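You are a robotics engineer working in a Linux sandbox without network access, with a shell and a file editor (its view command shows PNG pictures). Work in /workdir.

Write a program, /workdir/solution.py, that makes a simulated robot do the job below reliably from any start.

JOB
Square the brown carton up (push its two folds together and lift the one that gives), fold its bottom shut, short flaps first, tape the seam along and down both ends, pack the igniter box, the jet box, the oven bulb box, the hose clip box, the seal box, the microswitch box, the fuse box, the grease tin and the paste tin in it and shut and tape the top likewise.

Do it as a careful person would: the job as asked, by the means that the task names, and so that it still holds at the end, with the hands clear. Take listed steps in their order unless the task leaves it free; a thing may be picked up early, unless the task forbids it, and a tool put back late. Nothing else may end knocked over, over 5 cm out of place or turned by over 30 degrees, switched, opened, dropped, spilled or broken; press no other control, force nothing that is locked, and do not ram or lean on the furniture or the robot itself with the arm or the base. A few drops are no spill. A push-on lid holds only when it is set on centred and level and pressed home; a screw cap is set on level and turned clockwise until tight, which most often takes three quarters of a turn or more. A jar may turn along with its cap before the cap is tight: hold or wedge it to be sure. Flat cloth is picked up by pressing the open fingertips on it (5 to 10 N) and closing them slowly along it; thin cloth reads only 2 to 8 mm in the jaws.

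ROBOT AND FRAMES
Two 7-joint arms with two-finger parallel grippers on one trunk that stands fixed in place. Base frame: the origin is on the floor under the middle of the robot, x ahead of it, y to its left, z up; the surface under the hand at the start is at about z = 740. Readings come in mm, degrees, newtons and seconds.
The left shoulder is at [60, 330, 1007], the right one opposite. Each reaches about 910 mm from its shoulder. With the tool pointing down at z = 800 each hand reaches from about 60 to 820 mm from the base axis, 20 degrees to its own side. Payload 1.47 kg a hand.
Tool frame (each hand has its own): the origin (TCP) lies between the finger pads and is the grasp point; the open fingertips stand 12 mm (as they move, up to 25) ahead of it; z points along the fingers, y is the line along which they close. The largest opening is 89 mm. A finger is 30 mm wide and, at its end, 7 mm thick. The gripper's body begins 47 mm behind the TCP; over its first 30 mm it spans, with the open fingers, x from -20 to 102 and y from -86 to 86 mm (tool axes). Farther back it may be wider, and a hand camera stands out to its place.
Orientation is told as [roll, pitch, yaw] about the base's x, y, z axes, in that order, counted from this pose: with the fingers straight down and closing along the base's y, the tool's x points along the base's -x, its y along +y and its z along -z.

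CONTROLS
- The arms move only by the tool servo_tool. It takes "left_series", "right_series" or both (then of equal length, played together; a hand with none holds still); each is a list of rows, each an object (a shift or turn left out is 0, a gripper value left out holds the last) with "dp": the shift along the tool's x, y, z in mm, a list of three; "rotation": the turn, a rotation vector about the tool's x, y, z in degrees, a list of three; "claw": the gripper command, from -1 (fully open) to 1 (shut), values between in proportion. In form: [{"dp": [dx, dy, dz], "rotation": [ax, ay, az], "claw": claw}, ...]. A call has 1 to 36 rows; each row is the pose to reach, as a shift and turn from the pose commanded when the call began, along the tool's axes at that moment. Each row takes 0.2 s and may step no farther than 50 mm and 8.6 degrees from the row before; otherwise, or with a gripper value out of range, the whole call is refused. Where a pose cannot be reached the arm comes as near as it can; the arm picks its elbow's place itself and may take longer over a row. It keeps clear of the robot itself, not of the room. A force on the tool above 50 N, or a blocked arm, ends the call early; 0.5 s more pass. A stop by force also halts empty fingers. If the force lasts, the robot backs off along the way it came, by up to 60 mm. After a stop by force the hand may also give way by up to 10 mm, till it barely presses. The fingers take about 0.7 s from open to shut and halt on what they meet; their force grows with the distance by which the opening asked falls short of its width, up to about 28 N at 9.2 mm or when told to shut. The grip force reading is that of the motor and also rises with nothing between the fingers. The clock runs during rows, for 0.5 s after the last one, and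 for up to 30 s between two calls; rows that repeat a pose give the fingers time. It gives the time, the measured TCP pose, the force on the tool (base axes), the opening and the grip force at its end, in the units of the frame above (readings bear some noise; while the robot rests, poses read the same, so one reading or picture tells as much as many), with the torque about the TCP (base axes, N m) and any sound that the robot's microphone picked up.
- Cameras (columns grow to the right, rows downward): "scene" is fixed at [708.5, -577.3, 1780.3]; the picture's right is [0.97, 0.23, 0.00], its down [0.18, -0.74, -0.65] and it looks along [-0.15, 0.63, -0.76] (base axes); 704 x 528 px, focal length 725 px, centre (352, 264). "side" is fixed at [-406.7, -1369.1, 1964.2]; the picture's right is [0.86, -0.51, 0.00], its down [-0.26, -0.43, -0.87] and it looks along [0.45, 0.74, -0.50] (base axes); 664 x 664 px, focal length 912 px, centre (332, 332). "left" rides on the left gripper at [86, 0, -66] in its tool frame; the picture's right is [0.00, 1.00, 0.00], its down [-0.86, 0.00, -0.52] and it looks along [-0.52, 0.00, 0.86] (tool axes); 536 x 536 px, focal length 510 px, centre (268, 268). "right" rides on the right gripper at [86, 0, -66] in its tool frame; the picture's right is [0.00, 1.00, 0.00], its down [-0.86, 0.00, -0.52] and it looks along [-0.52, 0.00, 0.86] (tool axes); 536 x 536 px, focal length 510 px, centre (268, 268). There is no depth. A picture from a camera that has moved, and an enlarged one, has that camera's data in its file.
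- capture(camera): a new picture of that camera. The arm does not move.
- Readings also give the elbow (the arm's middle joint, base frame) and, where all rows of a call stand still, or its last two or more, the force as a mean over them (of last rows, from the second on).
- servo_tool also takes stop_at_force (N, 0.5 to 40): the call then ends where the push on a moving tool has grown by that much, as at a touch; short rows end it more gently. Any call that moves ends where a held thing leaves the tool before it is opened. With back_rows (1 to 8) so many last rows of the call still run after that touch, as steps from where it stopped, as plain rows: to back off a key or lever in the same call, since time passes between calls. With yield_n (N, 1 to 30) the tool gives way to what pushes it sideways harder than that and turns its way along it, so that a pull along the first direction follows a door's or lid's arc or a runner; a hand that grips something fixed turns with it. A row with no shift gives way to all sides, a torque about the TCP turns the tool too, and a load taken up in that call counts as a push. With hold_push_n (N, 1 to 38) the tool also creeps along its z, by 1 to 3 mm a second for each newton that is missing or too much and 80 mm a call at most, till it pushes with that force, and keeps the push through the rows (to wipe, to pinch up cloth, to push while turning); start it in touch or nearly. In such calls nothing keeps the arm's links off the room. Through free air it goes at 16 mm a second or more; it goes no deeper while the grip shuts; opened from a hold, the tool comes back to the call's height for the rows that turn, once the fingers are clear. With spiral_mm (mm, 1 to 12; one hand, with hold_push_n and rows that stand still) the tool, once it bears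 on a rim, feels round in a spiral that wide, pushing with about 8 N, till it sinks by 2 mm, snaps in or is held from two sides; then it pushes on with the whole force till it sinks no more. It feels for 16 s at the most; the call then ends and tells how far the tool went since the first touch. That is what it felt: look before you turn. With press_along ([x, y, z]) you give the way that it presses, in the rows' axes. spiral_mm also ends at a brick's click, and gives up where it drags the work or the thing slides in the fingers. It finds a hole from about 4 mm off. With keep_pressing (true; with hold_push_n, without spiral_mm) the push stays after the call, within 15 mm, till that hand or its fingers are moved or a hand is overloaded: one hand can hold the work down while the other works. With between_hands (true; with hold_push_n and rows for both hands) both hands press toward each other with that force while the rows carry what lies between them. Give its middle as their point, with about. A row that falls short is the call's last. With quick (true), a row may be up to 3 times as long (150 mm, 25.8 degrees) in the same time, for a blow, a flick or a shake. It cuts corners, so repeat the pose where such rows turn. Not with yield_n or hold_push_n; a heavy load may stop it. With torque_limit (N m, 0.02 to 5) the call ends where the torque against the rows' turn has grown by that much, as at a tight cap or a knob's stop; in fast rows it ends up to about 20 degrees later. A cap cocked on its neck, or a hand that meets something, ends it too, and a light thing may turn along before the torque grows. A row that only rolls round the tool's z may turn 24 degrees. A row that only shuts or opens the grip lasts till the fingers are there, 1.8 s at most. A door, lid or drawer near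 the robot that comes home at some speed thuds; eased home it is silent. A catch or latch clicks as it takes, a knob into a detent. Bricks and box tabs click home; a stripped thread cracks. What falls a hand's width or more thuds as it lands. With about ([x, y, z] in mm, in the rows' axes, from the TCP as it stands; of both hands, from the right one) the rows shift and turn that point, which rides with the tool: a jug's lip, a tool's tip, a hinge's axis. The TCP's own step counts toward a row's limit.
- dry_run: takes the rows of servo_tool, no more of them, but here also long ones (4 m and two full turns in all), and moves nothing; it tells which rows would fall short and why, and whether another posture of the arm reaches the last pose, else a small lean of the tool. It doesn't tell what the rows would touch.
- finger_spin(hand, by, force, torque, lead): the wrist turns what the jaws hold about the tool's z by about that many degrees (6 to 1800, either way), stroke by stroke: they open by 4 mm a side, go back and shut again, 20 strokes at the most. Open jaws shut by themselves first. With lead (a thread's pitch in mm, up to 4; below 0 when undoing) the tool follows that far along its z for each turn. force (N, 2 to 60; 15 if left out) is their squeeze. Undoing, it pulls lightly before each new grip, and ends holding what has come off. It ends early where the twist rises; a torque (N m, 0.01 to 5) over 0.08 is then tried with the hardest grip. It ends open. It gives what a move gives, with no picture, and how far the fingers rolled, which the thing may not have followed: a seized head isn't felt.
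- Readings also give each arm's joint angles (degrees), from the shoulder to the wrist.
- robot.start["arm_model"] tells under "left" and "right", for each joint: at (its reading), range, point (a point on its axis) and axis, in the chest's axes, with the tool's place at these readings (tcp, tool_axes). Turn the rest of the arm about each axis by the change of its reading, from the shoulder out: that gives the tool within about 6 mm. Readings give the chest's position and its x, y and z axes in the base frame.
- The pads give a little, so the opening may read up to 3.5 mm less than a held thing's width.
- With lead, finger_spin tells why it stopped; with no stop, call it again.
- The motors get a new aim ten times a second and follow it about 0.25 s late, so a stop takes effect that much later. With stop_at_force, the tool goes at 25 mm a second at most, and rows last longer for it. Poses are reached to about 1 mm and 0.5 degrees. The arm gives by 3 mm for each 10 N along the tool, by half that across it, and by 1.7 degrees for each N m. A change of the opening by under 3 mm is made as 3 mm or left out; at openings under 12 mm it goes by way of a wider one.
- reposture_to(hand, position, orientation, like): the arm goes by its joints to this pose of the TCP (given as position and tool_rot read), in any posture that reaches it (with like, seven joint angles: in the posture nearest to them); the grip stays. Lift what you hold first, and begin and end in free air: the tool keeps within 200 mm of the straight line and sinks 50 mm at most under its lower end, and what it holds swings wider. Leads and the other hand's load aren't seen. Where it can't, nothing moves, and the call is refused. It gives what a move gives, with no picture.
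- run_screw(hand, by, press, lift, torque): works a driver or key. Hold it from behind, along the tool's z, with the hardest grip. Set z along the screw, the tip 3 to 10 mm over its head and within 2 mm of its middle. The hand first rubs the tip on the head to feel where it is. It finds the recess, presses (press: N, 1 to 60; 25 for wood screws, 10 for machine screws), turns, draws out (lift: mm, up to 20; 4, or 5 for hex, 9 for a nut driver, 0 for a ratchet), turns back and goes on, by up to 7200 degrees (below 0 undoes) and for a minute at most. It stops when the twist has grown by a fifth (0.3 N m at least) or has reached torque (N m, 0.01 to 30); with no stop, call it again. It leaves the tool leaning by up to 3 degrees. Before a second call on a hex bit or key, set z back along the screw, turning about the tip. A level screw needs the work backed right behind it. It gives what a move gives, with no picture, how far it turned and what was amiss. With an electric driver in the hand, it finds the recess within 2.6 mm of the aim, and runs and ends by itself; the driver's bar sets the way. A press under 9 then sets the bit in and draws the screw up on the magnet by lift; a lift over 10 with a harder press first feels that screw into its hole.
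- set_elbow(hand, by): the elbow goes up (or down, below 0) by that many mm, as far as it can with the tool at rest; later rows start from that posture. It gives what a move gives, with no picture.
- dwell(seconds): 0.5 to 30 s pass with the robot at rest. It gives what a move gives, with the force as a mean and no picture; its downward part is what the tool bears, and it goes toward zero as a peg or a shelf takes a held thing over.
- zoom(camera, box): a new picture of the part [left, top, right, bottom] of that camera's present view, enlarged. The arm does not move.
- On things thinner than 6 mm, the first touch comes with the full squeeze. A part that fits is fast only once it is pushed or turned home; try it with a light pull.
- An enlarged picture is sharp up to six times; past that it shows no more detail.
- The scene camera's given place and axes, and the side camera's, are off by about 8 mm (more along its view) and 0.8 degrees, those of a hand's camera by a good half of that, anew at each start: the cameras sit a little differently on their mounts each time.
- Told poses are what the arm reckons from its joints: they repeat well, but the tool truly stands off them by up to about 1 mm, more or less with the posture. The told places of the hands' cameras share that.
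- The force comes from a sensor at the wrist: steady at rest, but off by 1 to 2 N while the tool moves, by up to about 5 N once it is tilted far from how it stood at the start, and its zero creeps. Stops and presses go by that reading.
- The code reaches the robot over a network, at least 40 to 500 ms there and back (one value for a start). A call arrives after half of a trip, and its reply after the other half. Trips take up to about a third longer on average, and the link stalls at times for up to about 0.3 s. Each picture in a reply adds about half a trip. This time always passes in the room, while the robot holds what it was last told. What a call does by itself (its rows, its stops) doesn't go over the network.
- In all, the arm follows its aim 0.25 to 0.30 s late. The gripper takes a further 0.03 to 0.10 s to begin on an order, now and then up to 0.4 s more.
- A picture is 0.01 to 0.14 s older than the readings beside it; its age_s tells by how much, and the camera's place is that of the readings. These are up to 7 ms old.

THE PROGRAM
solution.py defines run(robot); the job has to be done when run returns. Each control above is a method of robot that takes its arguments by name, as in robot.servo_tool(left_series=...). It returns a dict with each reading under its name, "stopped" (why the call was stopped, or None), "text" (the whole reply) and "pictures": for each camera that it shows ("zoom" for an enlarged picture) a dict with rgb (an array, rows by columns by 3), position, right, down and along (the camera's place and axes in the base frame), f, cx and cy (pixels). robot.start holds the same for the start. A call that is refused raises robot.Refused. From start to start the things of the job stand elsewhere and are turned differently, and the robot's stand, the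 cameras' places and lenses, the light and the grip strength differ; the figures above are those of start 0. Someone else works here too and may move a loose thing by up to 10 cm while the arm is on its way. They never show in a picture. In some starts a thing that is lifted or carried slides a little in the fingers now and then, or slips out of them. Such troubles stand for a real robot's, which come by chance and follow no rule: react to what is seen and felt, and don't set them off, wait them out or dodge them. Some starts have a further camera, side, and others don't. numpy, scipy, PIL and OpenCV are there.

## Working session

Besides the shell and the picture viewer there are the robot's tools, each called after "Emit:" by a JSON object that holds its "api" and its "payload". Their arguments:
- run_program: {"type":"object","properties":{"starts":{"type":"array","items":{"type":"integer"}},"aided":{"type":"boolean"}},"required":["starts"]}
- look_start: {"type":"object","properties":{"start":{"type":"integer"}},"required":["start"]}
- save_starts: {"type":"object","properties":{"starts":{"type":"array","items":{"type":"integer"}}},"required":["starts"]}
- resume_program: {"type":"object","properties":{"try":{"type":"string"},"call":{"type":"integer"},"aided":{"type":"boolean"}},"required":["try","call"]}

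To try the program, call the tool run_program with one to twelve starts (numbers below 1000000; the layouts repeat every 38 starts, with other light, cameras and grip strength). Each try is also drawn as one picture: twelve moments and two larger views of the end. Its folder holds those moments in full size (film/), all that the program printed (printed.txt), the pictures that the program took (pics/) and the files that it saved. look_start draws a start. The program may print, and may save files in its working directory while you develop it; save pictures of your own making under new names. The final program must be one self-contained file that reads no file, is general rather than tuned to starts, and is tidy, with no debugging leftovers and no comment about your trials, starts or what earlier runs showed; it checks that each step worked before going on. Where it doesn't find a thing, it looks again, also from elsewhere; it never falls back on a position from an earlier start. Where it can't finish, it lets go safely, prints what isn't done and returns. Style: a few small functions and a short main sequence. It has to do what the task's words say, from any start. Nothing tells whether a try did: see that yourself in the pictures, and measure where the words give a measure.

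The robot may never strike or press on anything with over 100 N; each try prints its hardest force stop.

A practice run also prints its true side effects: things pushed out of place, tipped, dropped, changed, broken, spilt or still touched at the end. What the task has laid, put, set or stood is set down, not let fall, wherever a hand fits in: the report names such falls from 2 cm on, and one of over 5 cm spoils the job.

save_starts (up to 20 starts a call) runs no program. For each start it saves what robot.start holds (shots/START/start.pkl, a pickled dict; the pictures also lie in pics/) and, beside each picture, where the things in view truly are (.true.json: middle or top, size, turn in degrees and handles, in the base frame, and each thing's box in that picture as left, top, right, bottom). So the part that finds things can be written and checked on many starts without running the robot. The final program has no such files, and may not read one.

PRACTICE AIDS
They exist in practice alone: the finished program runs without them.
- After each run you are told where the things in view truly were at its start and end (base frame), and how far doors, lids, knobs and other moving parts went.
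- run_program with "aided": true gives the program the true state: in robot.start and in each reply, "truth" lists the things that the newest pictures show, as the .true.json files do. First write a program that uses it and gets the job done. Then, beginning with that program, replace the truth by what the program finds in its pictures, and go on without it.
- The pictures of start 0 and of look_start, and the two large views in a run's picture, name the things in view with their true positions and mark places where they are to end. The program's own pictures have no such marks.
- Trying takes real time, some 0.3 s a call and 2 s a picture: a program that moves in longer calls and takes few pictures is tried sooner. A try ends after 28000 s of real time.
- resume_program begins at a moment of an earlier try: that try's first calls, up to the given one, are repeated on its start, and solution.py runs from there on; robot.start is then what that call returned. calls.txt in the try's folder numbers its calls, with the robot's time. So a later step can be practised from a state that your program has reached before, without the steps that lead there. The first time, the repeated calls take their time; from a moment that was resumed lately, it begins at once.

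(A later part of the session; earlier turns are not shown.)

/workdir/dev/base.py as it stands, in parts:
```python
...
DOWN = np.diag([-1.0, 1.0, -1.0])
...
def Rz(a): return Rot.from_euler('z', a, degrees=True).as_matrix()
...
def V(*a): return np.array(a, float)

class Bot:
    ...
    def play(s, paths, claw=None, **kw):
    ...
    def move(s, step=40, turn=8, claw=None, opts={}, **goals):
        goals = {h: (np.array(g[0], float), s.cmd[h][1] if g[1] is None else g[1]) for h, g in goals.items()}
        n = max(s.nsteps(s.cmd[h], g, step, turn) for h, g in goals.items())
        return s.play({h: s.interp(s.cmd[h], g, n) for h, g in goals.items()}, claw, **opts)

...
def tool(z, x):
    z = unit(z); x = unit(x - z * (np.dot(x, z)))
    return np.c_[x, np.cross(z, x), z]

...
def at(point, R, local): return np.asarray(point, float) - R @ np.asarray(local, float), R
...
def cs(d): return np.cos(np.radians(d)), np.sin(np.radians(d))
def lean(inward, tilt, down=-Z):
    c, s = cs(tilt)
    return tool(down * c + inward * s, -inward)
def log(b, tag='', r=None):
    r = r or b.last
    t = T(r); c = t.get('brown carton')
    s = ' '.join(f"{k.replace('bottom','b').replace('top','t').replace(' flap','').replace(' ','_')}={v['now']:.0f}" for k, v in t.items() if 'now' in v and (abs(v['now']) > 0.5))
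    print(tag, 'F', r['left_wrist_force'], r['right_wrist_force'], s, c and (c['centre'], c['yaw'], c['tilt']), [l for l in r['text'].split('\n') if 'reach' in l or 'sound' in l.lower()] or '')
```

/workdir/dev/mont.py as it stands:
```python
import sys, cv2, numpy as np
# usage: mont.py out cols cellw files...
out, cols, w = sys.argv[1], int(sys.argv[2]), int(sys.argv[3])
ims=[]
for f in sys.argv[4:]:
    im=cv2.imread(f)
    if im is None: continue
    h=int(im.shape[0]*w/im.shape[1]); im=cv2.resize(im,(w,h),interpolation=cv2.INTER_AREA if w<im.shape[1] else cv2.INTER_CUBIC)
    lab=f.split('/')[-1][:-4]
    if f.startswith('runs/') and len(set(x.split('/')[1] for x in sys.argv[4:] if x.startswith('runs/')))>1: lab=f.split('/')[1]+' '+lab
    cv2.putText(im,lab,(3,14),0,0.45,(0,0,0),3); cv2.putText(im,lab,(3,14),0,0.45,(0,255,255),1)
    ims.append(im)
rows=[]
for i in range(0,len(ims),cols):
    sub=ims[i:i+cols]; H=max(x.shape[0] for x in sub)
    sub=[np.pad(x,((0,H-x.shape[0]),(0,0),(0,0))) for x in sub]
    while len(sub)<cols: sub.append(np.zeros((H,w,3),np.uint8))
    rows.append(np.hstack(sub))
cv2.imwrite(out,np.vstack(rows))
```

View /workdir/v/a.png

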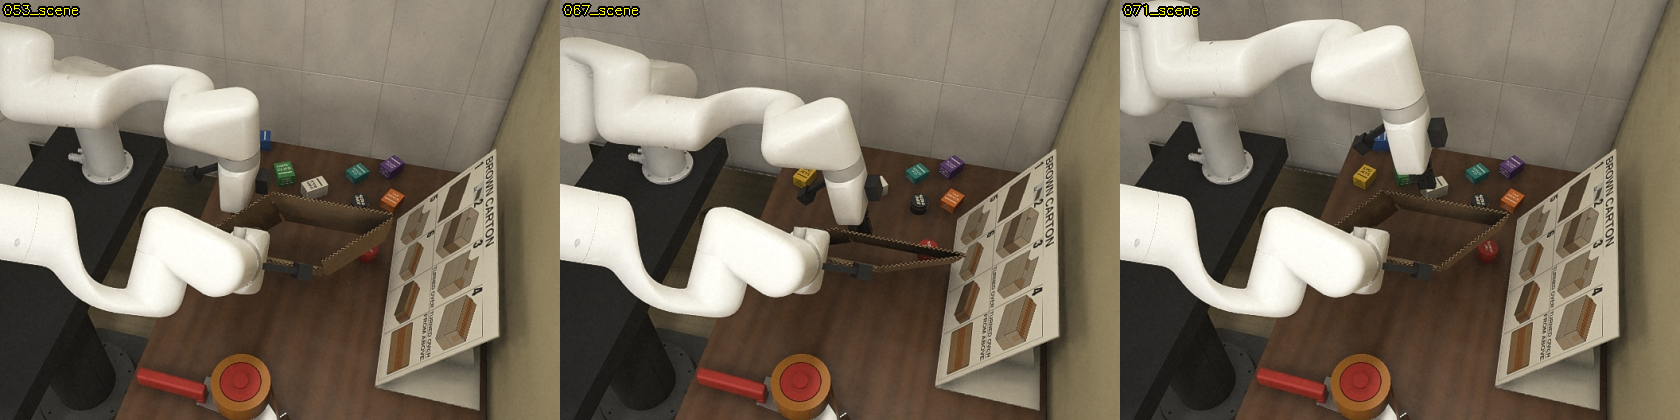

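```bash
cd /workdir; ls; cat dev/base.py; cat dev/exp1.py; cat dev/exp2.py
```

```text
dev
pics
runs
shots
solution.py
start0
v
import numpy as np, cv2, json, time
from scipy.spatial.transform import Rotation as Rot

DOWN = np.diag([-1.0, 1.0, -1.0])
def rpy_to_R(rpy):
    return Rot.from_euler('xyz', rpy, degrees=True).as_matrix() @ DOWN
def R_to_rpy(R):
    return Rot.from_matrix(R @ DOWN.T).as_euler('xyz', degrees=True)
def Rz(a): return Rot.from_euler('z', a, degrees=True).as_matrix()
def Ry(a): return Rot.from_euler('y', a, degrees=True).as_matrix()
def Rx(a): return Rot.from_euler('x', a, degrees=True).as_matrix()
def V(*a): return np.array(a, float)

class Bot:
    def __init__(s, robot):
        s.r = robot; s.last = robot.start
        s.cmd = {h: s.pose(h) for h in ('left', 'right')}
        s.claw = {}
    def pose(s, h):
        return np.array(s.last[h + '_position'], float), rpy_to_R(s.last[h + '_tool_rot'])
    def interp(s, a, b, n):
        rv = Rot.from_matrix(b[1] @ a[1].T).as_rotvec()
        return [(a[0] + (b[0] - a[0]) * k / n, Rot.from_rotvec(rv * k / n).as_matrix() @ a[1]) for k in range(1, n + 1)]
    def nsteps(s, a, b, step, turn):
        ang = np.degrees(Rot.from_matrix(b[1] @ a[1].T).magnitude())
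        return max(1, int(np.ceil(max(np.linalg.norm(b[0] - a[0]) / step, ang / turn))))
    def play(s, paths, claw=None, **kw):
        s.claw.update(claw or {}); claw = s.claw
        n = max(len(p) for p in paths.values())
        for i in range(0, n, 36):
            args = {}
            for h, path in paths.items():
                path = list(path) + [path[-1]] * (n - len(path))
                p0, R0 = s.cmd[h]
                rows = [dict(dp=(R0.T @ (p - p0)).tolist(), rotation=Rot.from_matrix(R0.T @ R).as_rotvec(degrees=True).tolist()) for p, R in path[i:i + 36]]
                if claw and h in claw:
                    for r in rows: r['claw'] = claw[h]
                args[h + '_series'] = rows
                s.cmd[h] = path[i:i + 36][-1]
            s.last = s.r.servo_tool(**args, **kw)
            if s.last['stopped']:
                print('stopped:', s.last['stopped'][:90])
                for h in paths: s.cmd[h] = s.pose(h)
                break
        return s.last
    def move(s, step=40, turn=8, claw=None, opts={}, **goals):
        goals = {h: (np.array(g[0], float), s.cmd[h][1] if g[1] is None else g[1]) for h, g in goals.items()}
        n = max(s.nsteps(s.cmd[h], g, step, turn) for h, g in goals.items())
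        return s.play({h: s.interp(s.cmd[h], g, n) for h, g in goals.items()}, claw, **opts)

class Arm:
    """Forward and inverse kinematics from the robot's own arm model."""
    def __init__(s, start, hand):
        m = start['arm_model'][hand]
        s.at = np.array(m['at']); s.lim = np.array(m['range'])
        s.pt = np.array(m['point']) + start['chest position']
        s.ax = np.array(m['axis']); s.ax /= np.linalg.norm(s.ax, axis=1)[:, None]
        s.tcp = np.array(m['tcp']) + start['chest position']
        s.R = Rot.from_matrix(np.array(m['tool_axes']).T).as_matrix()
    def fk(s, q):
        Ms = Rot.from_rotvec(s.ax * np.radians(q - s.at)[:, None]).as_matrix()
        R, t, pts, axs = np.eye(3), np.zeros(3), [], []
        for M, p, a in zip(Ms, s.pt, s.ax):
            pts.append(R @ p + t); axs.append(R @ a)
            t = t + R @ (p - M @ p); R = R @ M
        return R @ s.tcp + t, R @ s.R, np.array(pts), np.array(axs)
    def ik(s, pose, q, margin=3, iters=60):
        q = np.array(q, float)
        for _ in range(iters):
            p, R, pts, axs = s.fk(q)
            e = np.r_[(pose[0] - p) / 300, Rot.from_matrix(pose[1] @ R.T).as_rotvec()]
            if np.linalg.norm(e) < 1e-3: return q, True
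            J = np.vstack([np.cross(axs, p - pts).T / 300, axs.T])
            w = np.ones(7)
            for _ in range(3):
                Jw = J * w
                dq = np.degrees(w * (Jw.T @ np.linalg.solve(Jw @ Jw.T + 1e-3 * np.eye(6), e)))
                stuck = ((q + dq < s.lim[:, 0] + margin) & (dq < 0)) | ((q + dq > s.lim[:, 1] - margin) & (dq > 0))
                if not (stuck & (w == 1)).any(): break
                w[stuck] = 0.1
            q = np.clip(q + dq * min(1, 20 / np.abs(dq).max()), s.lim[:, 0] + margin, s.lim[:, 1] - margin)
        return q, False

CAM_AT = V(86, 0, -66)
CAM_AXES = np.c_[V(0, 1, 0), V(-0.8564, 0, -0.5163), V(-0.5163, 0, 0.8564)]
def unit(v): return np.asarray(v, float) / np.linalg.norm(v)
def look_pose(cam, target, up):
    al = unit(target - cam); right = unit(np.cross(al, up))
    R = Rot.from_matrix(np.c_[right, np.cross(al, right), al] @ CAM_AXES.T).as_matrix()
    return cam - R @ CAM_AT, R
def tool(z, x):
    z = unit(z); x = unit(x - z * (np.dot(x, z)))
    return np.c_[x, np.cross(z, x), z]

Z = V(0, 0, 1)
def rot(axis, deg): return Rot.from_rotvec(unit(axis) * np.radians(deg)).as_matrix()
def tip_z(w): return np.interp(w, [0, 30, 44, 58, 75, 89], [24.5, 24.3, 23, 21, 17, 12])
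def claw_for(w): return float(np.clip(1 - w / 44.5, -1, 1))
def at(point, R, local): return np.asarray(point, float) - R @ np.asarray(local, float), R
def T(r): return {t['name'].replace('brown carton ', ''): t for t in r['truth']}
def show(r, tag=''):
    t = T(r)
    s = ' '.join(f"{k.replace('bottom','b').replace('top','t').replace(' flap','').replace(' ','_')}={v['now']:.0f}" for k, v in t.items() if 'now' in v)
    c = t.get('brown carton')
    f = lambda h: f"{h[0].upper()} {r[h+'_position']} F{r[h+'_wrist_force']}" if h+'_position' in r else ''
    print(tag, f('left'), f('right'), '|', s, c and (c['centre'], c['yaw'], c['tilt']))

def diag(th): return np.sqrt(220**2 + 150**2 + 2*220*150*np.cos(np.radians(th)))
def cs(d): return np.cos(np.radians(d)), np.sin(np.radians(d))
def lean(inward, tilt, down=-Z):
    c, s = cs(tilt)
    return tool(down * c + inward * s, -inward)
def log(b, tag='', r=None):
    r = r or b.last
    t = T(r); c = t.get('brown carton')
    s = ' '.join(f"{k.replace('bottom','b').replace('top','t').replace(' flap','').replace(' ','_')}={v['now']:.0f}" for k, v in t.items() if 'now' in v and (abs(v['now']) > 0.5))
    print(tag, 'F', r['left_wrist_force'], r['right_wrist_force'], s, c and (c['centre'], c['yaw'], c['tilt']), [l for l in r['text'].split('\n') if 'reach' in l or 'sound' in l.lower()] or '')

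def square(b):
    c = T(b.last)['brown carton']
    e = Rz(c['yaw']) @ V(1,0,0)
    O = V(*c['centre'][:2], 740) - 110 * e
    w = 36; pad = V(-15, 0, tip_z(w) - 6)
    L = lambda p, t=0: at(p, lean(e, t), pad)
    R = lambda p, t=0: at(p, lean(-e, t), pad)
    b.move(right=(V(500,-100,1000), Rz(-140)@DOWN), claw={'left': claw_for(w), 'right': claw_for(w)})
    b.move(left=L(O - 8*e + 150*Z), right=R(O + 380*e + 150*Z))
    b.move(left=L(O - 8*e + 8*Z), right=R(O + 380*e + 8*Z), step=20)
    M = O + 185*e
    for D, z in ((353, 8), (353, 85), (305, 108)):
        b.move(left=L(M - D/2*e + z*Z), right=R(M + D/2*e + z*Z), step=6)
    C = M + 5*Z
    def shape(al, ro, tl, tr, back=0, squeeze=3):
        fl = C + 220 * (-cs(al)[0]*e + cs(al)[1]*Z); fr = C + 150 * (cs(ro)[0]*e + cs(ro)[1]*Z)
        d = unit(fr - fl)
        b.move(left=L(fl + squeeze*d - back*e, tl), right=R(fr - squeeze*d + back*e, tr), step=10)
    shape(35, 55, 0, 0); C = C - 30*e
    shape(55, 60, 10, 15); C = C - 30*e
    shape(75, 53, 10, 30)
    for i in range(4): log(b, 'hold', b.r.dwell(seconds=[1,10,20,30][i]))
    shape(90, 38, 10, 32)
    shape(90, 18, 20, 32, 8); log(b, 'up')
    return C + 75*e + 108*Z, e

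def grip_poses(P, e, phi, gap, tilt=35, w=80):
    down = rot(e, phi) @ -Z
    pad = V(-15, 0, tip_z(w))
    return dict(left=at(P - (78.6 + gap) * e, lean(e, tilt, down), pad), right=at(P + (78.6 + gap) * e, lean(-e, tilt, down), pad))

def roll1(b, P, e):
    b.move(**grip_poses(P, e, 45, 15), claw={'left': claw_for(80), 'right': claw_for(80)}, step=15); log(b, 'near')
    b.move(**grip_poses(P, e, 45, -6), step=4); log(b, 'grip')
    b.r.capture(camera='scene')
    P2 = V(P[0], P[1], 740 + 190); e2 = V(0, -1, 0)
    b.move(**grip_poses(P2, e, 45, -6), step=15)
    ps = [grip_poses(P2, unit(e + (e2 - e) * k / 18), 45 - 5 * k, -6) for k in range(1, 19)]
    b.play({h: [p[h] for p in ps] for h in ('left', 'right')}); log(b, 'rolled')
    P2[2] = 740 + 135
    b.move(**grip_poses(P2, e2, -45, -6), step=15); log(b, 'low')
    P2[2] = 740 + 120
    b.move(**grip_poses(P2, e2, -45, -6), step=2, opts=dict(stop_at_force=2)); log(b, 'down'); print(b.last['text'])
    b.r.capture(camera='scene')
    b.move(left=(b.cmd['left'][0] - 40*e2, None), right=(b.cmd['right'][0] + 40*e2, None), step=6); log(b, 'free')
    b.move(left=(V(450,330,1100), Rz(-90)@DOWN), right=(V(450,-150,1100), Rz(90)@DOWN)); log(b, 'away')
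    b.r.capture(camera='scene')
    for t in b.last['truth']:
        if 'wall' in t['name'] or t['name'] == 'brown carton': print(t)

def flap_pose(H, d, psi, R, r=50):
    c, s = cs(psi); f = Z*c + d*s; n = -d*c + Z*s
    return at(H + r*f + (3.6 + 15*abs(n @ R[:,0]) + 7*abs(n @ R[:,1])) * n, R, V(0,0,24.5))

def flaps(b):
    X, Y = V(1,0,0), V(0,1,0)
    P = V(543, 106, 916.5)
    Rr = Rz(-180) @ DOWN
    Hr = P - 75*Y
    b.move(right=(Hr - 2*Y + 140*Z, Rr), left=(V(400,250,1100), DOWN), claw={'left': 1, 'right': claw_for(40)})
    b.move(right=(Hr - 2*Y + 75*Z, Rr), step=20)
    b.play({'right': [b.cmd['right']]*4}, claw={'right': 1}); log(b, 'pinch'); print(b.last['right_grip_width'])
    p0 = b.cmd['right']
    b.play({'right': [(Hr + rot(X, a) @ (p0[0] - Hr), rot(X, a) @ Rr) for a in range(5, 41, 5)]}); log(b, 'splay'); print(b.last['right_torque'])
    for d, R in ((X, DOWN), (-X, Ry(-15) @ DOWN)):
        H = P - 110*d + 10*Y
        p = flap_pose(H, d, -12, R)
        b.move(left=(V(*p[0][:2], 1050), R))
        b.move(left=p, step=20)
        for psi in (0, 20, 45, 70, 90, 110, 125):
            b.move(left=flap_pose(H, d, psi, R), step=8); log(b, psi)
        if d[0] < 0: log(b, 'dwell', b.r.dwell(seconds=15))
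        b.r.capture(camera='scene')
        b.move(left=(V(*b.cmd['left'][0][:2], 1050), R), step=20); log(b, 'released')
    log(b, 'dwell', b.r.dwell(seconds=10))
    b.r.capture(camera='scene')
```

View /workdir/start0/pics/000_scene.png

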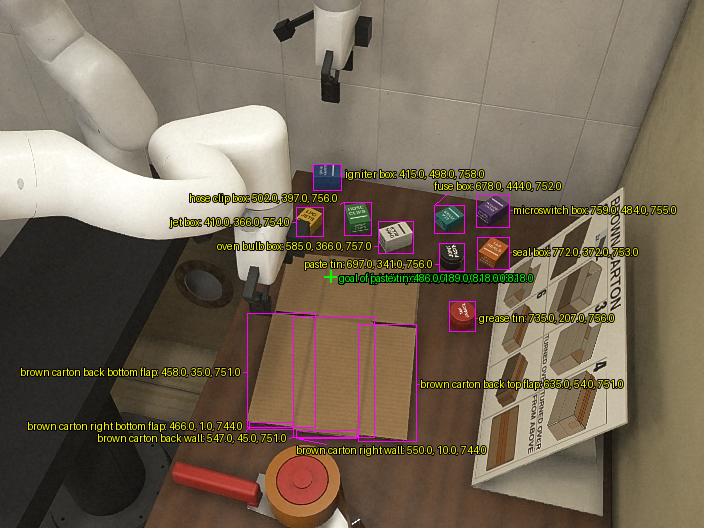

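```bash
cd /workdir; cat > dev/exp3.py <<'EOF'
def flap_pose(H, d, psi, R, r=50):
    c, s = cs(psi); f = Z*c + d*s; n = -d*c + Z*s
    return at(H + r*f + (2.0 + 15*abs(n @ R[:,0]) + 7*abs(n @ R[:,1])) * n, R, V(0,0,24.5))

def flaps(b):
    X, Y = V(1,0,0), V(0,1,0)
    P = V(543, 106, 916.5)
    Rl = tool(-Z, Y)
    Rr = tool(-Z*cs(20)[0] + X*cs(20)[1], -Y)
    def both(psi, r=50): return dict(left=flap_pose(P + 110*X, -X, psi, Rl, r), right=flap_pose(P - 110*X, X, psi, Rr, r))
    g = both(-12)
    b.move(**{h: (V(*p[0][:2], 1060), p[1]) for h, p in g.items()}, claw={'left': 1, 'right': 1})
    b.move(**g, step=20); log(b, 'near')
    for psi in (0, 10, 20, 30, 45, 60, 75, 90, 105, 120, 130):
        b.move(**both(psi), step=8); log(b, psi)
    b.r.capture(camera='scene')
    for hold in (0, 3, 6, 12, 24):
        b.move(**both(130), step=8)
        if hold: log(b, 'dwell %d' % hold, b.r.dwell(seconds=hold))
        b.play({h: [both(a)[h] for a in range(120, 19, -10)] for h in ('left', 'right')}); log(b, 'released')
        b.play({h: [both(a)[h] for a in range(30, 131, 10)] for h in ('left', 'right')})
    b.play({h: [both(a)[h] for a in range(120, 19, -10)] for h in ('left', 'right')}); log(b, 'released')
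    b.move(left=(V(450,330,1100), Rz(-90)@DOWN), right=(V(450,-150,1100), Rz(90)@DOWN)); log(b, 'away')
    log(b, 'dwell', b.r.dwell(seconds=20))
    b.r.capture(camera='scene')

def run(robot):
    flaps(Bot(robot))
EOF
cat dev/base.py dev/exp3.py > solution.py
```

```text
(no output)
```

Emit:
{"api": "resume_program", "payload": {"try": "011_start0", "call": 26, "aided": true}}

```text
start 0: the program ran to its end; ended at 235 s after 37 calls; force stops 0; side effects: none; picture: runs/013_start0/film.png
truly, at the start (base frame, mm): brown carton middle [531.0, 194.0, 742.0], turned -84.0 degrees; igniter box middle [415.0, 498.0, 758.0], turned 102.0 degrees; brown carton inside top [486.0, 189.0, 818.0], turned -84.0 degrees; jet box middle [410.0, 366.0, 754.0], turned -19.0 degrees; oven bulb box middle [585.0, 366.0, 757.0], turned 128.0 degrees; hose clip box middle [502.0, 397.0, 756.0], turned 27.0 degrees; seal box middle [772.0, 372.0, 753.0], turned -25.0 degrees; microswitch box middle [759.0, 484.0, 755.0], turned 145.0 degrees; fuse box middle [678.0, 444.0, 752.0], turned 139.0 degrees; grease tin middle [735.0, 207.0, 756.0], turned 112.0 degrees; paste tin middle [697.0, 341.0, 756.0], turned 111.0 degrees; brown carton back bottom flap middle [458.0, 35.0, 751.0], turned to 0.0 degrees (shut 90.0, open 0.0); brown carton right bottom flap middle [466.0, 1.0, 744.0], turned to -0.0 degrees (shut 90.0, open 0.0); brown carton back wall middle [547.0, 45.0, 751.0], turned to 178.0 degrees (shut 90.0, open 0.0); brown carton right wall middle [550.0, 10.0, 744.0], turned to 2.0 degrees (shut 90.0, open 0.0); brown carton back top flap middle [635.0, 54.0, 751.0], turned to 0.0 degrees (shut 90.0, open 0.0)
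truly, at the end (base frame, mm): brown carton middle [535.0, 181.0, 866.0], turned -177.0 degrees; igniter box middle [415.0, 498.0, 758.0], turned 102.0 degrees; brown carton inside top [539.0, 104.0, 911.0], turned -177.0 degrees; jet box middle [410.0, 366.0, 754.0], turned -19.0 degrees; oven bulb box middle [585.0, 366.0, 757.0], turned 128.0 degrees; hose clip box middle [502.0, 397.0, 756.0], turned 27.0 degrees; seal box middle [772.0, 372.0, 753.0], turned -25.0 degrees; microswitch box middle [759.0, 484.0, 755.0], turned 145.0 degrees; fuse box middle [678.0, 444.0, 752.0], turned 139.0 degrees; grease tin middle [735.0, 207.0, 756.0], turned 112.0 degrees; paste tin middle [697.0, 341.0, 756.0], turned 111.0 degrees; brown carton front bottom flap middle [535.0, 180.0, 955.0], turned to 1.0 degrees (shut 90.0, open 0.0); brown carton back bottom flap middle [536.0, 27.0, 955.0], turned to 0.3 degrees (shut 90.0, open 0.0); brown carton right bottom flap middle [460.0, 99.0, 925.0], turned to 71.3 degrees (shut 90.0, open 0.0); brown carton back wall middle [536.0, 27.0, 866.0], turned to 92.4 degrees (shut 90.0, open 0.0); brown carton left bottom flap middle [610.0, 109.0, 923.0], turned to 75.1 degrees (shut 90.0, open 0.0)
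truly, parts that move: brown carton back bottom flap turns from 90 (shut) to 0 (open) degrees: 0 at the start, 0 to 1.9 on the way, 0.3 at the end; brown carton right bottom flap turns from 90 (shut) to 0 (open) degrees: -0 at the start, -0 to 118.8 on the way, 71.3 at the end; brown carton back wall turns from 90 (shut) to 0 (open) degrees: 178 at the start, 89.7 to 178 on the way, 92.4 at the end; brown carton right wall turns from 90 (shut) to 0 (open) degrees: 2 at the start, 2 to 90.3 on the way, 88.5 at the end; brown carton back top flap turns from 90 (shut) to 0 (open) degrees: 0 at the start, 0 to 0 on the way, 0 at the end; brown carton front bottom flap turns from 90 (shut) to 0 (open) degrees: -0 at the start, -0 to 1 on the way, 1 at the end; brown carton left bottom flap turns from 90 (shut) to 0 (open) degrees: 0.1 at the start, 0.1 to 125.5 on the way, 75.1 at the end; brown carton left wall turns from 90 (shut) to 0 (open) degrees: 90.3 at the start, 88.5 to 90.3 on the way, 88.5 at the end
.0, 869.0], -180.0, 90) 
45 F [4.5, 0.3, 0.9] [-3.6, 0.1, 1.6] left_b=36 right_b=47 left_wall=90 ([534.0, 183.0, 866.0], -180.0, 90) 
60 F [2.5, 0.7, 3.5] [-3.1, 0.3, 1.7] left_b=49 right_b=59 left_wall=90 ([534.0, 183.0, 866.0], -180.0, 90) 
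75 F [0.8, 0.9, 4.0] [-2.9, 0.5, 2.4] left_b=66 right_b=71 left_wall=90 ([534.0, 183.0, 866.0], -180.0, 90) 
90 F [-0.7, 0.1, 4.2] [-1.2, 0.0, 3.0] left_b=84 right_b=83 left_wall=90 right_wall=90 ([534.0, 183.0, 866.0], -180.0, 90) 
105 F [-1.4, 0.0, 4.5] [-0.4, -0.4, 3.0] left_b=99 right_b=94 left_wall=90 right_wall=90 ([535.0, 182.0, 866.0], -180.0, 90) 
120 F [-1.7, 1.0, 4.2] [2.9, 0.9, 5.1] left_b=116 right_b=104 left_wall=90 right_wall=90 ([535.0, 182.0, 866.0], -180.0, 90) 
130 F [-4.3, 0.7, 7.7] [5.1, -0.4, 11.5] right_b=106 left_b=124 left_wall=90 right_wall=90 ([535.0, 182.0, 866.0], -180.0, 90) 
released F [-0.2, 0.4, 0.4] [0.1, 0.1, -0.4] right_b=59 left_b=68 left_wall=90 right_wall=90 back_b=1 ([535.0, 183.0, 866.0], -180.0, 90) 
dwell 3 F [-4.8, 1.0, 8.1] [5.0, -1.3, 12.1] right_b=109 left_b=126 left_wall=89 right_wall=89 back_b=1 ([536.0, 183.0, 866.0], -180.0, 90) 
released F [0.1, -0.2, 0.5] [0.0, 0.0, -0.3] right_b=64 left_b=74 left_wall=89 right_wall=89 back_b=1 ([536.0, 184.0, 866.0], -180.0, 90) 
dwell 6 F [-4.5, 1.2, 7.8] [2.6, -0.6, 2.1] right_b=118 left_b=125 left_wall=89 right_wall=89 back_b=2 ([537.0, 184.0, 866.0], -180.0, 90) 
released F [0.2, -0.3, 0.2] [0.0, 0.0, -0.7] right_b=71 left_b=75 left_wall=89 right_wall=89 back_b=1 ([538.0, 185.0, 866.0], -180.0, 90) 
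dwell 12 F [-4.6, 0.5, 7.9] [2.8, 0.0, 2.1] right_b=118 left_b=124 left_wall=89 right_wall=89 back_b=1 ([538.0, 185.0, 866.0], -180.0, 90) 
released F [-0.1, 0.2, 0.3] [-0.1, 0.2, -0.3] right_b=71 left_b=75 left_wall=89 right_wall=89 back_b=1 ([538.0, 185.0, 866.0], -180.0, 90) 
dwell 24 F [-4.3, 0.9, 8.5] [2.7, 0.2, 2.0] right_b=119 left_b=124 left_wall=89 right_wall=89 back_b=1 ([539.0, 185.0, 866.0], -180.0, 90) 
released F [-0.2, -0.2, 0.2] [0.0, 0.1, -0.5] right_b=71 left_b=75 left_wall=89 right_wall=89 back_b=1 ([539.0, 185.0, 866.0], -180.0, 90) 
released F [0.3, 0.0, 0.4] [0.1, 0.0, -0.5] right_b=71 left_b=75 right_wall=88 left_wall=88 back_b=1 ([539.0, 185.0, 866.0], -180.0, 90) 
away F [0.0, -0.2, 0.2] [0.0, -0.1, -0.5] front_b=1 right_b=71 back_wall=92 left_b=75 ([535.0, 181.0, 866.0], -177.0, 90) 
dwell F [0.0, -0.2, -0.2] [0.1, -0.1, -0.5] front_b=1 right_b=71 back_wall=92 left_b=75 ([535.0, 181.0, 866.0], -177.0, 90)
```

```bash
cd /workdir
cat runs/013_start0/calls.txt | tail -15; ls runs/013_start0/pics; head -c 1500 runs/013_start0/printed.txt
```

```text
49 152.0 s dwell
50 154.9 s servo_tool
51 157.8 s servo_tool
52 158.8 s servo_tool
53 171.4 s dwell
54 174.4 s servo_tool
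55 177.3 s servo_tool
56 178.2 s servo_tool
57 202.9 s dwell
58 205.8 s servo_tool
59 208.8 s servo_tool
60 211.7 s servo_tool
61 214.2 s servo_tool
62 234.9 s dwell
63 235.0 s capture
037_scene.json
037_scene.png
053_scene.json
053_scene.png
083_scene.json
083_scene.png
near F [0.1, 0.4, 0.6] [-0.3, -0.2, -0.3] left_wall=90 right_wall=90 ([543.0, 183.0, 866.0], 180.0, 90) 
0 F [1.9, 0.2, 0.0] [-1.7, 0.0, -0.7] left_b=5 right_b=6 left_wall=90 right_wall=90 ([542.0, 183.0, 868.0], -180.0, 90) 
10 F [4.0, 0.2, -0.2] [-4.0, -0.1, -0.6] left_b=12 right_b=14 left_wall=90 right_wall=90 ([541.0, 184.0, 870.0], 180.0, 90) 
20 F [4.4, 0.2, -0.3] [-4.6, 0.0, -0.5] left_b=16 right_b=26 left_wall=90 right_wall=90 ([535.0, 183.0, 868.0], 180.0, 90) 
30 F [4.5, -0.3, 0.0] [-4.5, 0.0, -0.1] left_b=23 right_b=34 left_wall=90 right_wall=90 ([534.0, 183.0, 869.0], -180.0, 90) 
45 F [4.5, 0.3, 0.9] [-3.6, 0.1, 1.6] left_b=36 right_b=47 left_wall=90 ([534.0, 183.0, 866.0], -180.0, 90) 
60 F [2.5, 0.7, 3.5] [-3.1, 0.3, 1.7] left_b=49 right_b=59 left_wall=90 ([534.0, 183.0, 866.0], -180.0, 90) 
75 F [0.8, 0.9, 4.0] [-2.9, 0.5, 2.4] left_b=66 right_b=71 left_wall=90 ([534.0, 183.0, 866.0], -180.0, 90) 
90 F [-0.7, 0.1, 4.2] [-1.2, 0.0, 3.0] left_b=84 right_b=83 left_wall=90 right_wall=90 ([534.0, 183.0, 866.0], -180.0, 90) 
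105 F [-1.4, 0.0, 4.5] [-0.4, -0.4, 3.0] left_b=99 right_b=94 left_wall=90 right_wall=90 ([535.0, 182.0, 866.0], -180.0, 90) 
120 F [-1.7, 1.0, 4.2] [2.9, 0.9, 5.1] left_b=116 right_b=104 left_wall=90 right_wall=90 ([535.0, 182.0, 866.0], -180.0, 90) 
130 F [-4.3, 0.7, 7.7] [5.1, -0.4, 11.5] right_b=106 left_b=124 left_wall=90 right_wall=90 ([535.0, 182.0, 866.0], -180.0, 90) 
released F [-0.2, 0.4, 0.4] [0.1, 0.1, -0.4] right_b=59 left_b=68 lef
```

```bash
cd /workdir; python dev/mont.py v/a.png 2 704 runs/013_start0/pics/053_scene.png runs/013_start0/pics/083_scene.png
```

```text
(no output)
```

View /workdir/v/a.png

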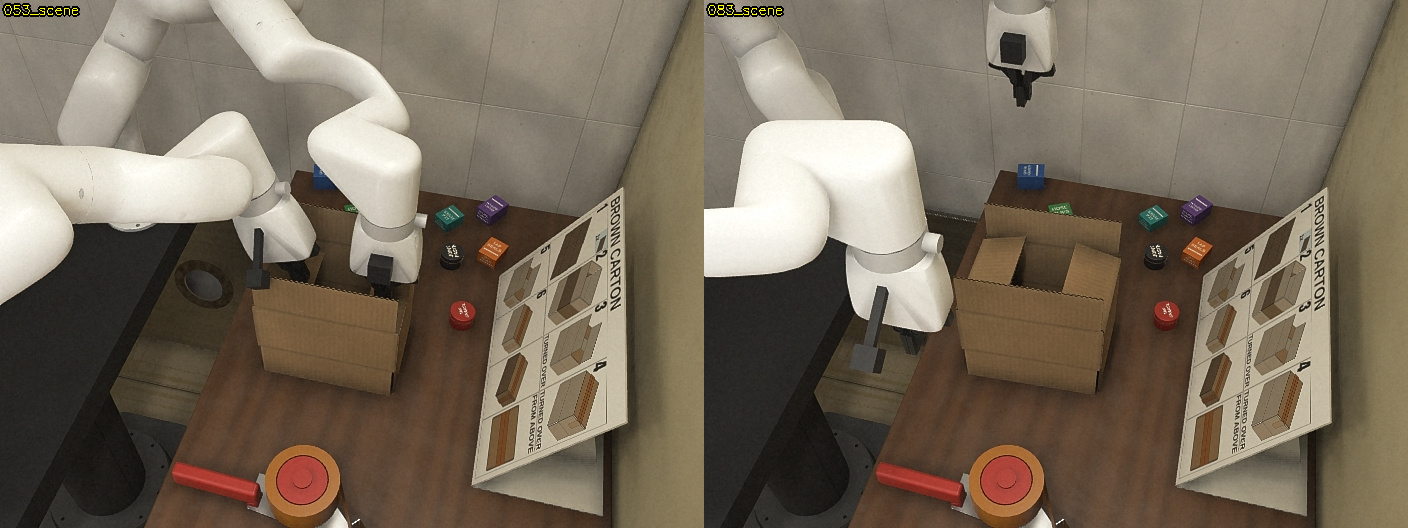

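```bash
cd /workdir; cat > dev/exp4.py <<'EOF'
def flap_pose(H, d, psi, R, r=50):
    c, s = cs(psi); f = Z*c + d*s; n = -d*c + Z*s
    return at(H + r*f + (2.0 + 15*abs(n @ R[:,0]) + 7*abs(n @ R[:,1])) * n, R, V(0,0,24.5))

def flaps(b):
    for t in b.last['truth']:
        if 'flap' in t['name']: print(t)
    X, Y = Rz(3) @ V(1,0,0), Rz(3) @ V(0,1,0)
    P = V(535.5, 104, 917.5)
    Rl, Rr = lean(-Y, 30), lean(Y, 30)
    def both(psi, r=45): return dict(left=flap_pose(P + 76*Y, -Y, psi, Rl, r), right=flap_pose(P - 76*Y, Y, psi, Rr, r))
    g = both(-12)
    b.move(**{h: (V(*p[0][:2], 1060), p[1]) for h, p in g.items()}, claw={'left': 1, 'right': 1})
    b.move(**g, step=20); log(b, 'near')
    for psi in (10, 30, 60, 80, 90, 95, 100, 110, 120):
        b.move(**both(psi), step=8); log(b, psi)
        if b.last['left_wrist_force'][2] > 15: break
    b.r.capture(camera='scene')
    log(b, 'dwell', b.r.dwell(seconds=5))
    b.play({h: [both(a)[h] for a in range(psi, 19, -10)] for h in ('left', 'right')}); log(b, 'released')
    b.move(left=(V(450,330,1100), Rz(-90)@DOWN), right=(V(450,-150,1100), Rz(90)@DOWN)); log(b, 'away')
    b.r.capture(camera='scene')

def run(robot):
    flaps(Bot(robot))
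EOF
cat dev/base.py dev/exp4.py > solution.py
```

```text
(no output)
```

Emit:
{"api": "resume_program", "payload": {"try": "013_start0", "call": 62, "aided": true}}

```text
start 0: the program crashed; ended at 261 s after 14 calls; force stops 7, the hardest at 61 N; side effects: spares carton back bottom is still touched; spares carton front bottom is still touched; picture: runs/014_start0/film.png
truly, at the start (base frame, mm): brown carton middle [531.0, 194.0, 742.0], turned -84.0 degrees; igniter box middle [415.0, 498.0, 758.0], turned 102.0 degrees; brown carton inside top [486.0, 189.0, 818.0], turned -84.0 degrees; jet box middle [410.0, 366.0, 754.0], turned -19.0 degrees; oven bulb box middle [585.0, 366.0, 757.0], turned 128.0 degrees; hose clip box middle [502.0, 397.0, 756.0], turned 27.0 degrees; seal box middle [772.0, 372.0, 753.0], turned -25.0 degrees; microswitch box middle [759.0, 484.0, 755.0], turned 145.0 degrees; fuse box middle [678.0, 444.0, 752.0], turned 139.0 degrees; grease tin middle [735.0, 207.0, 756.0], turned 112.0 degrees; paste tin middle [697.0, 341.0, 756.0], turned 111.0 degrees; brown carton back bottom flap middle [458.0, 35.0, 751.0], turned to 0.0 degrees (shut 90.0, open 0.0); brown carton right bottom flap middle [466.0, 1.0, 744.0], turned to -0.0 degrees (shut 90.0, open 0.0); brown carton back wall middle [547.0, 45.0, 751.0], turned to 178.0 degrees (shut 90.0, open 0.0); brown carton right wall middle [550.0, 10.0, 744.0], turned to 2.0 degrees (shut 90.0, open 0.0); brown carton back top flap middle [635.0, 54.0, 751.0], turned to 0.0 degrees (shut 90.0, open 0.0)
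truly, at the end (base frame, mm): brown carton middle [558.0, 181.0, 867.0], turned -175.0 degrees; igniter box middle [415.0, 498.0, 758.0], turned 102.0 degrees; jet box middle [410.0, 366.0, 754.0], turned -19.0 degrees; oven bulb box middle [585.0, 366.0, 757.0], turned 128.0 degrees; hose clip box middle [502.0, 397.0, 756.0], turned 27.0 degrees; seal box middle [772.0, 372.0, 753.0], turned -25.0 degrees; microswitch box middle [759.0, 484.0, 755.0], turned 145.0 degrees; fuse box middle [678.0, 444.0, 752.0], turned 139.0 degrees; grease tin middle [735.0, 207.0, 756.0], turned 112.0 degrees; paste tin middle [697.0, 341.0, 756.0], turned 111.0 degrees; brown carton front bottom flap middle [559.0, 176.0, 955.0], turned to 6.7 degrees (shut 90.0, open 0.0); brown carton back bottom flap middle [571.0, 33.0, 955.0], turned to 7.4 degrees (shut 90.0, open 0.0); brown carton back wall middle [572.0, 28.0, 866.0], turned to 90.3 degrees (shut 90.0, open 0.0); brown carton right bottom flap middle [490.0, 97.0, 925.0], turned to 71.3 degrees (shut 90.0, open 0.0); brown carton left bottom flap middle [640.0, 111.0, 923.0], turned to 75.0 degrees (shut 90.0, open 0.0); brown carton right wall middle [454.0, 94.0, 866.0], turned to 89.7 degrees (shut 90.0, open 0.0)
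truly, parts that move: brown carton back bottom flap turns from 90 (shut) to 0 (open) degrees: 0 at the start, 0 to 8.5 on the way, 7.4 at the end; brown carton right bottom flap turns from 90 (shut) to 0 (open) degrees: -0 at the start, -0 to 118.8 on the way, 71.3 at the end; brown carton back wall turns from 90 (shut) to 0 (open) degrees: 178 at the start, 89.7 to 178 on the way, 90.3 at the end; brown carton right wall turns from 90 (shut) to 0 (open) degrees: 2 at the start, 2 to 90.3 on the way, 89.7 at the end; brown carton back top flap turns from 90 (shut) to 0 (open) degrees: 0 at the start, 0 to 0 on the way, 0 at the end; brown carton front bottom flap turns from 90 (shut) to 0 (open) degrees: -0 at the start, -0 to 9.4 on the way, 6.7 at the end; brown carton left bottom flap turns from 90 (shut) to 0 (open) degrees: 0.1 at the start, 0.1 to 125.5 on the way, 75 at the end; brown carton left wall turns from 90 (shut) to 0 (open) degrees: 90.3 at the start, 88.5 to 90.3 on the way, 88.5 at the end
1.0, 866.0], -176.0, 90) 
stopped: stopped in row 7 (right hand): the force on the tool passed its limit at 59 N (the reading
80 F [-0.9, 4.3, 0.5] [-0.5, -3.4, 1.4] front_b=8 back_b=8 back_wall=90 right_b=72 left_b=75 ([549.0, 180.0, 866.0], -176.0, 90) 
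stopped: stopped in row 7 (right hand): the force on the tool passed its limit at 58 N (the reading
90 F [-0.5, 4.1, -1.4] [0.2, -2.9, 0.5] front_b=8 back_b=8 back_wall=90 right_b=71 left_b=75 ([551.0, 181.0, 866.0], -176.0, 90) 
stopped: stopped in row 7 (right hand): the force on the tool passed its limit at 61 N (the reading
95 F [-0.6, 4.6, 0.0] [-0.3, -3.1, 1.3] front_b=8 back_b=8 back_wall=90 right_b=71 left_b=75 ([553.0, 181.0, 866.0], -175.0, 90) 
stopped: stopped in row 7 (left hand): the force on the tool passed its limit at 59 N (the readings
100 F [-0.4, 4.0, -0.7] [-0.3, -3.3, 0.7] front_b=8 back_b=8 back_wall=90 right_b=71 left_b=75 ([554.0, 181.0, 866.0], -175.0, 90) 
stopped: stopped in row 7 (right hand): the force on the tool passed its limit at 56 N (the reading
110 F [-0.1, 4.4, -1.4] [0.0, -3.2, 0.3] front_b=7 back_b=8 back_wall=90 right_b=71 left_b=75 ([556.0, 181.0, 866.0], -175.0, 90) 
stopped: stopped in row 8 (right hand): the force on the tool passed its limit at 59 N (the reading
120 F [-0.4, 4.4, -1.0] [0.4, -3.2, 0.9] front_b=7 back_b=8 back_wall=90 right_b=72 left_b=75 ([558.0, 181.0, 866.0], -175.0, 90) 
dwell F [-0.5, 4.3, -2.2] [0.1, -3.2, 0.4] front_b=7 back_b=7 back_wall=90 right_b=71 left_b=75 right_wall=90 ([558.0, 181.0, 867.0], -175.0, 90) 
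Traceback (most recent call last):
  File "solution.py", line 142, in run
    flaps(Bot(robot))
    ~~~~~^^^^^^^^^^^^
  File "solution.py", line 137, in flaps
    b.play({h: [both(a)[h] for a in range(psi, 19, -10)] for h in ('left', 'right')}); log(b, 'released')
    ~~~~~~^^^^^^^^^^^^^^^^^^^^^^^^^^^^^^^^^^^^^^^^^^^^^^^^^^^^^^^^^^^^^^^^^^^^^^^^^^^
  File "solution.py", line 40, in play
    s.last = s.r.servo_tool(**args, **kw)
             ~~~~~~~~~~~~~~^^^^^^^^^^^^^^
Refused: row 1 steps farther than a row can; nothing moved
```

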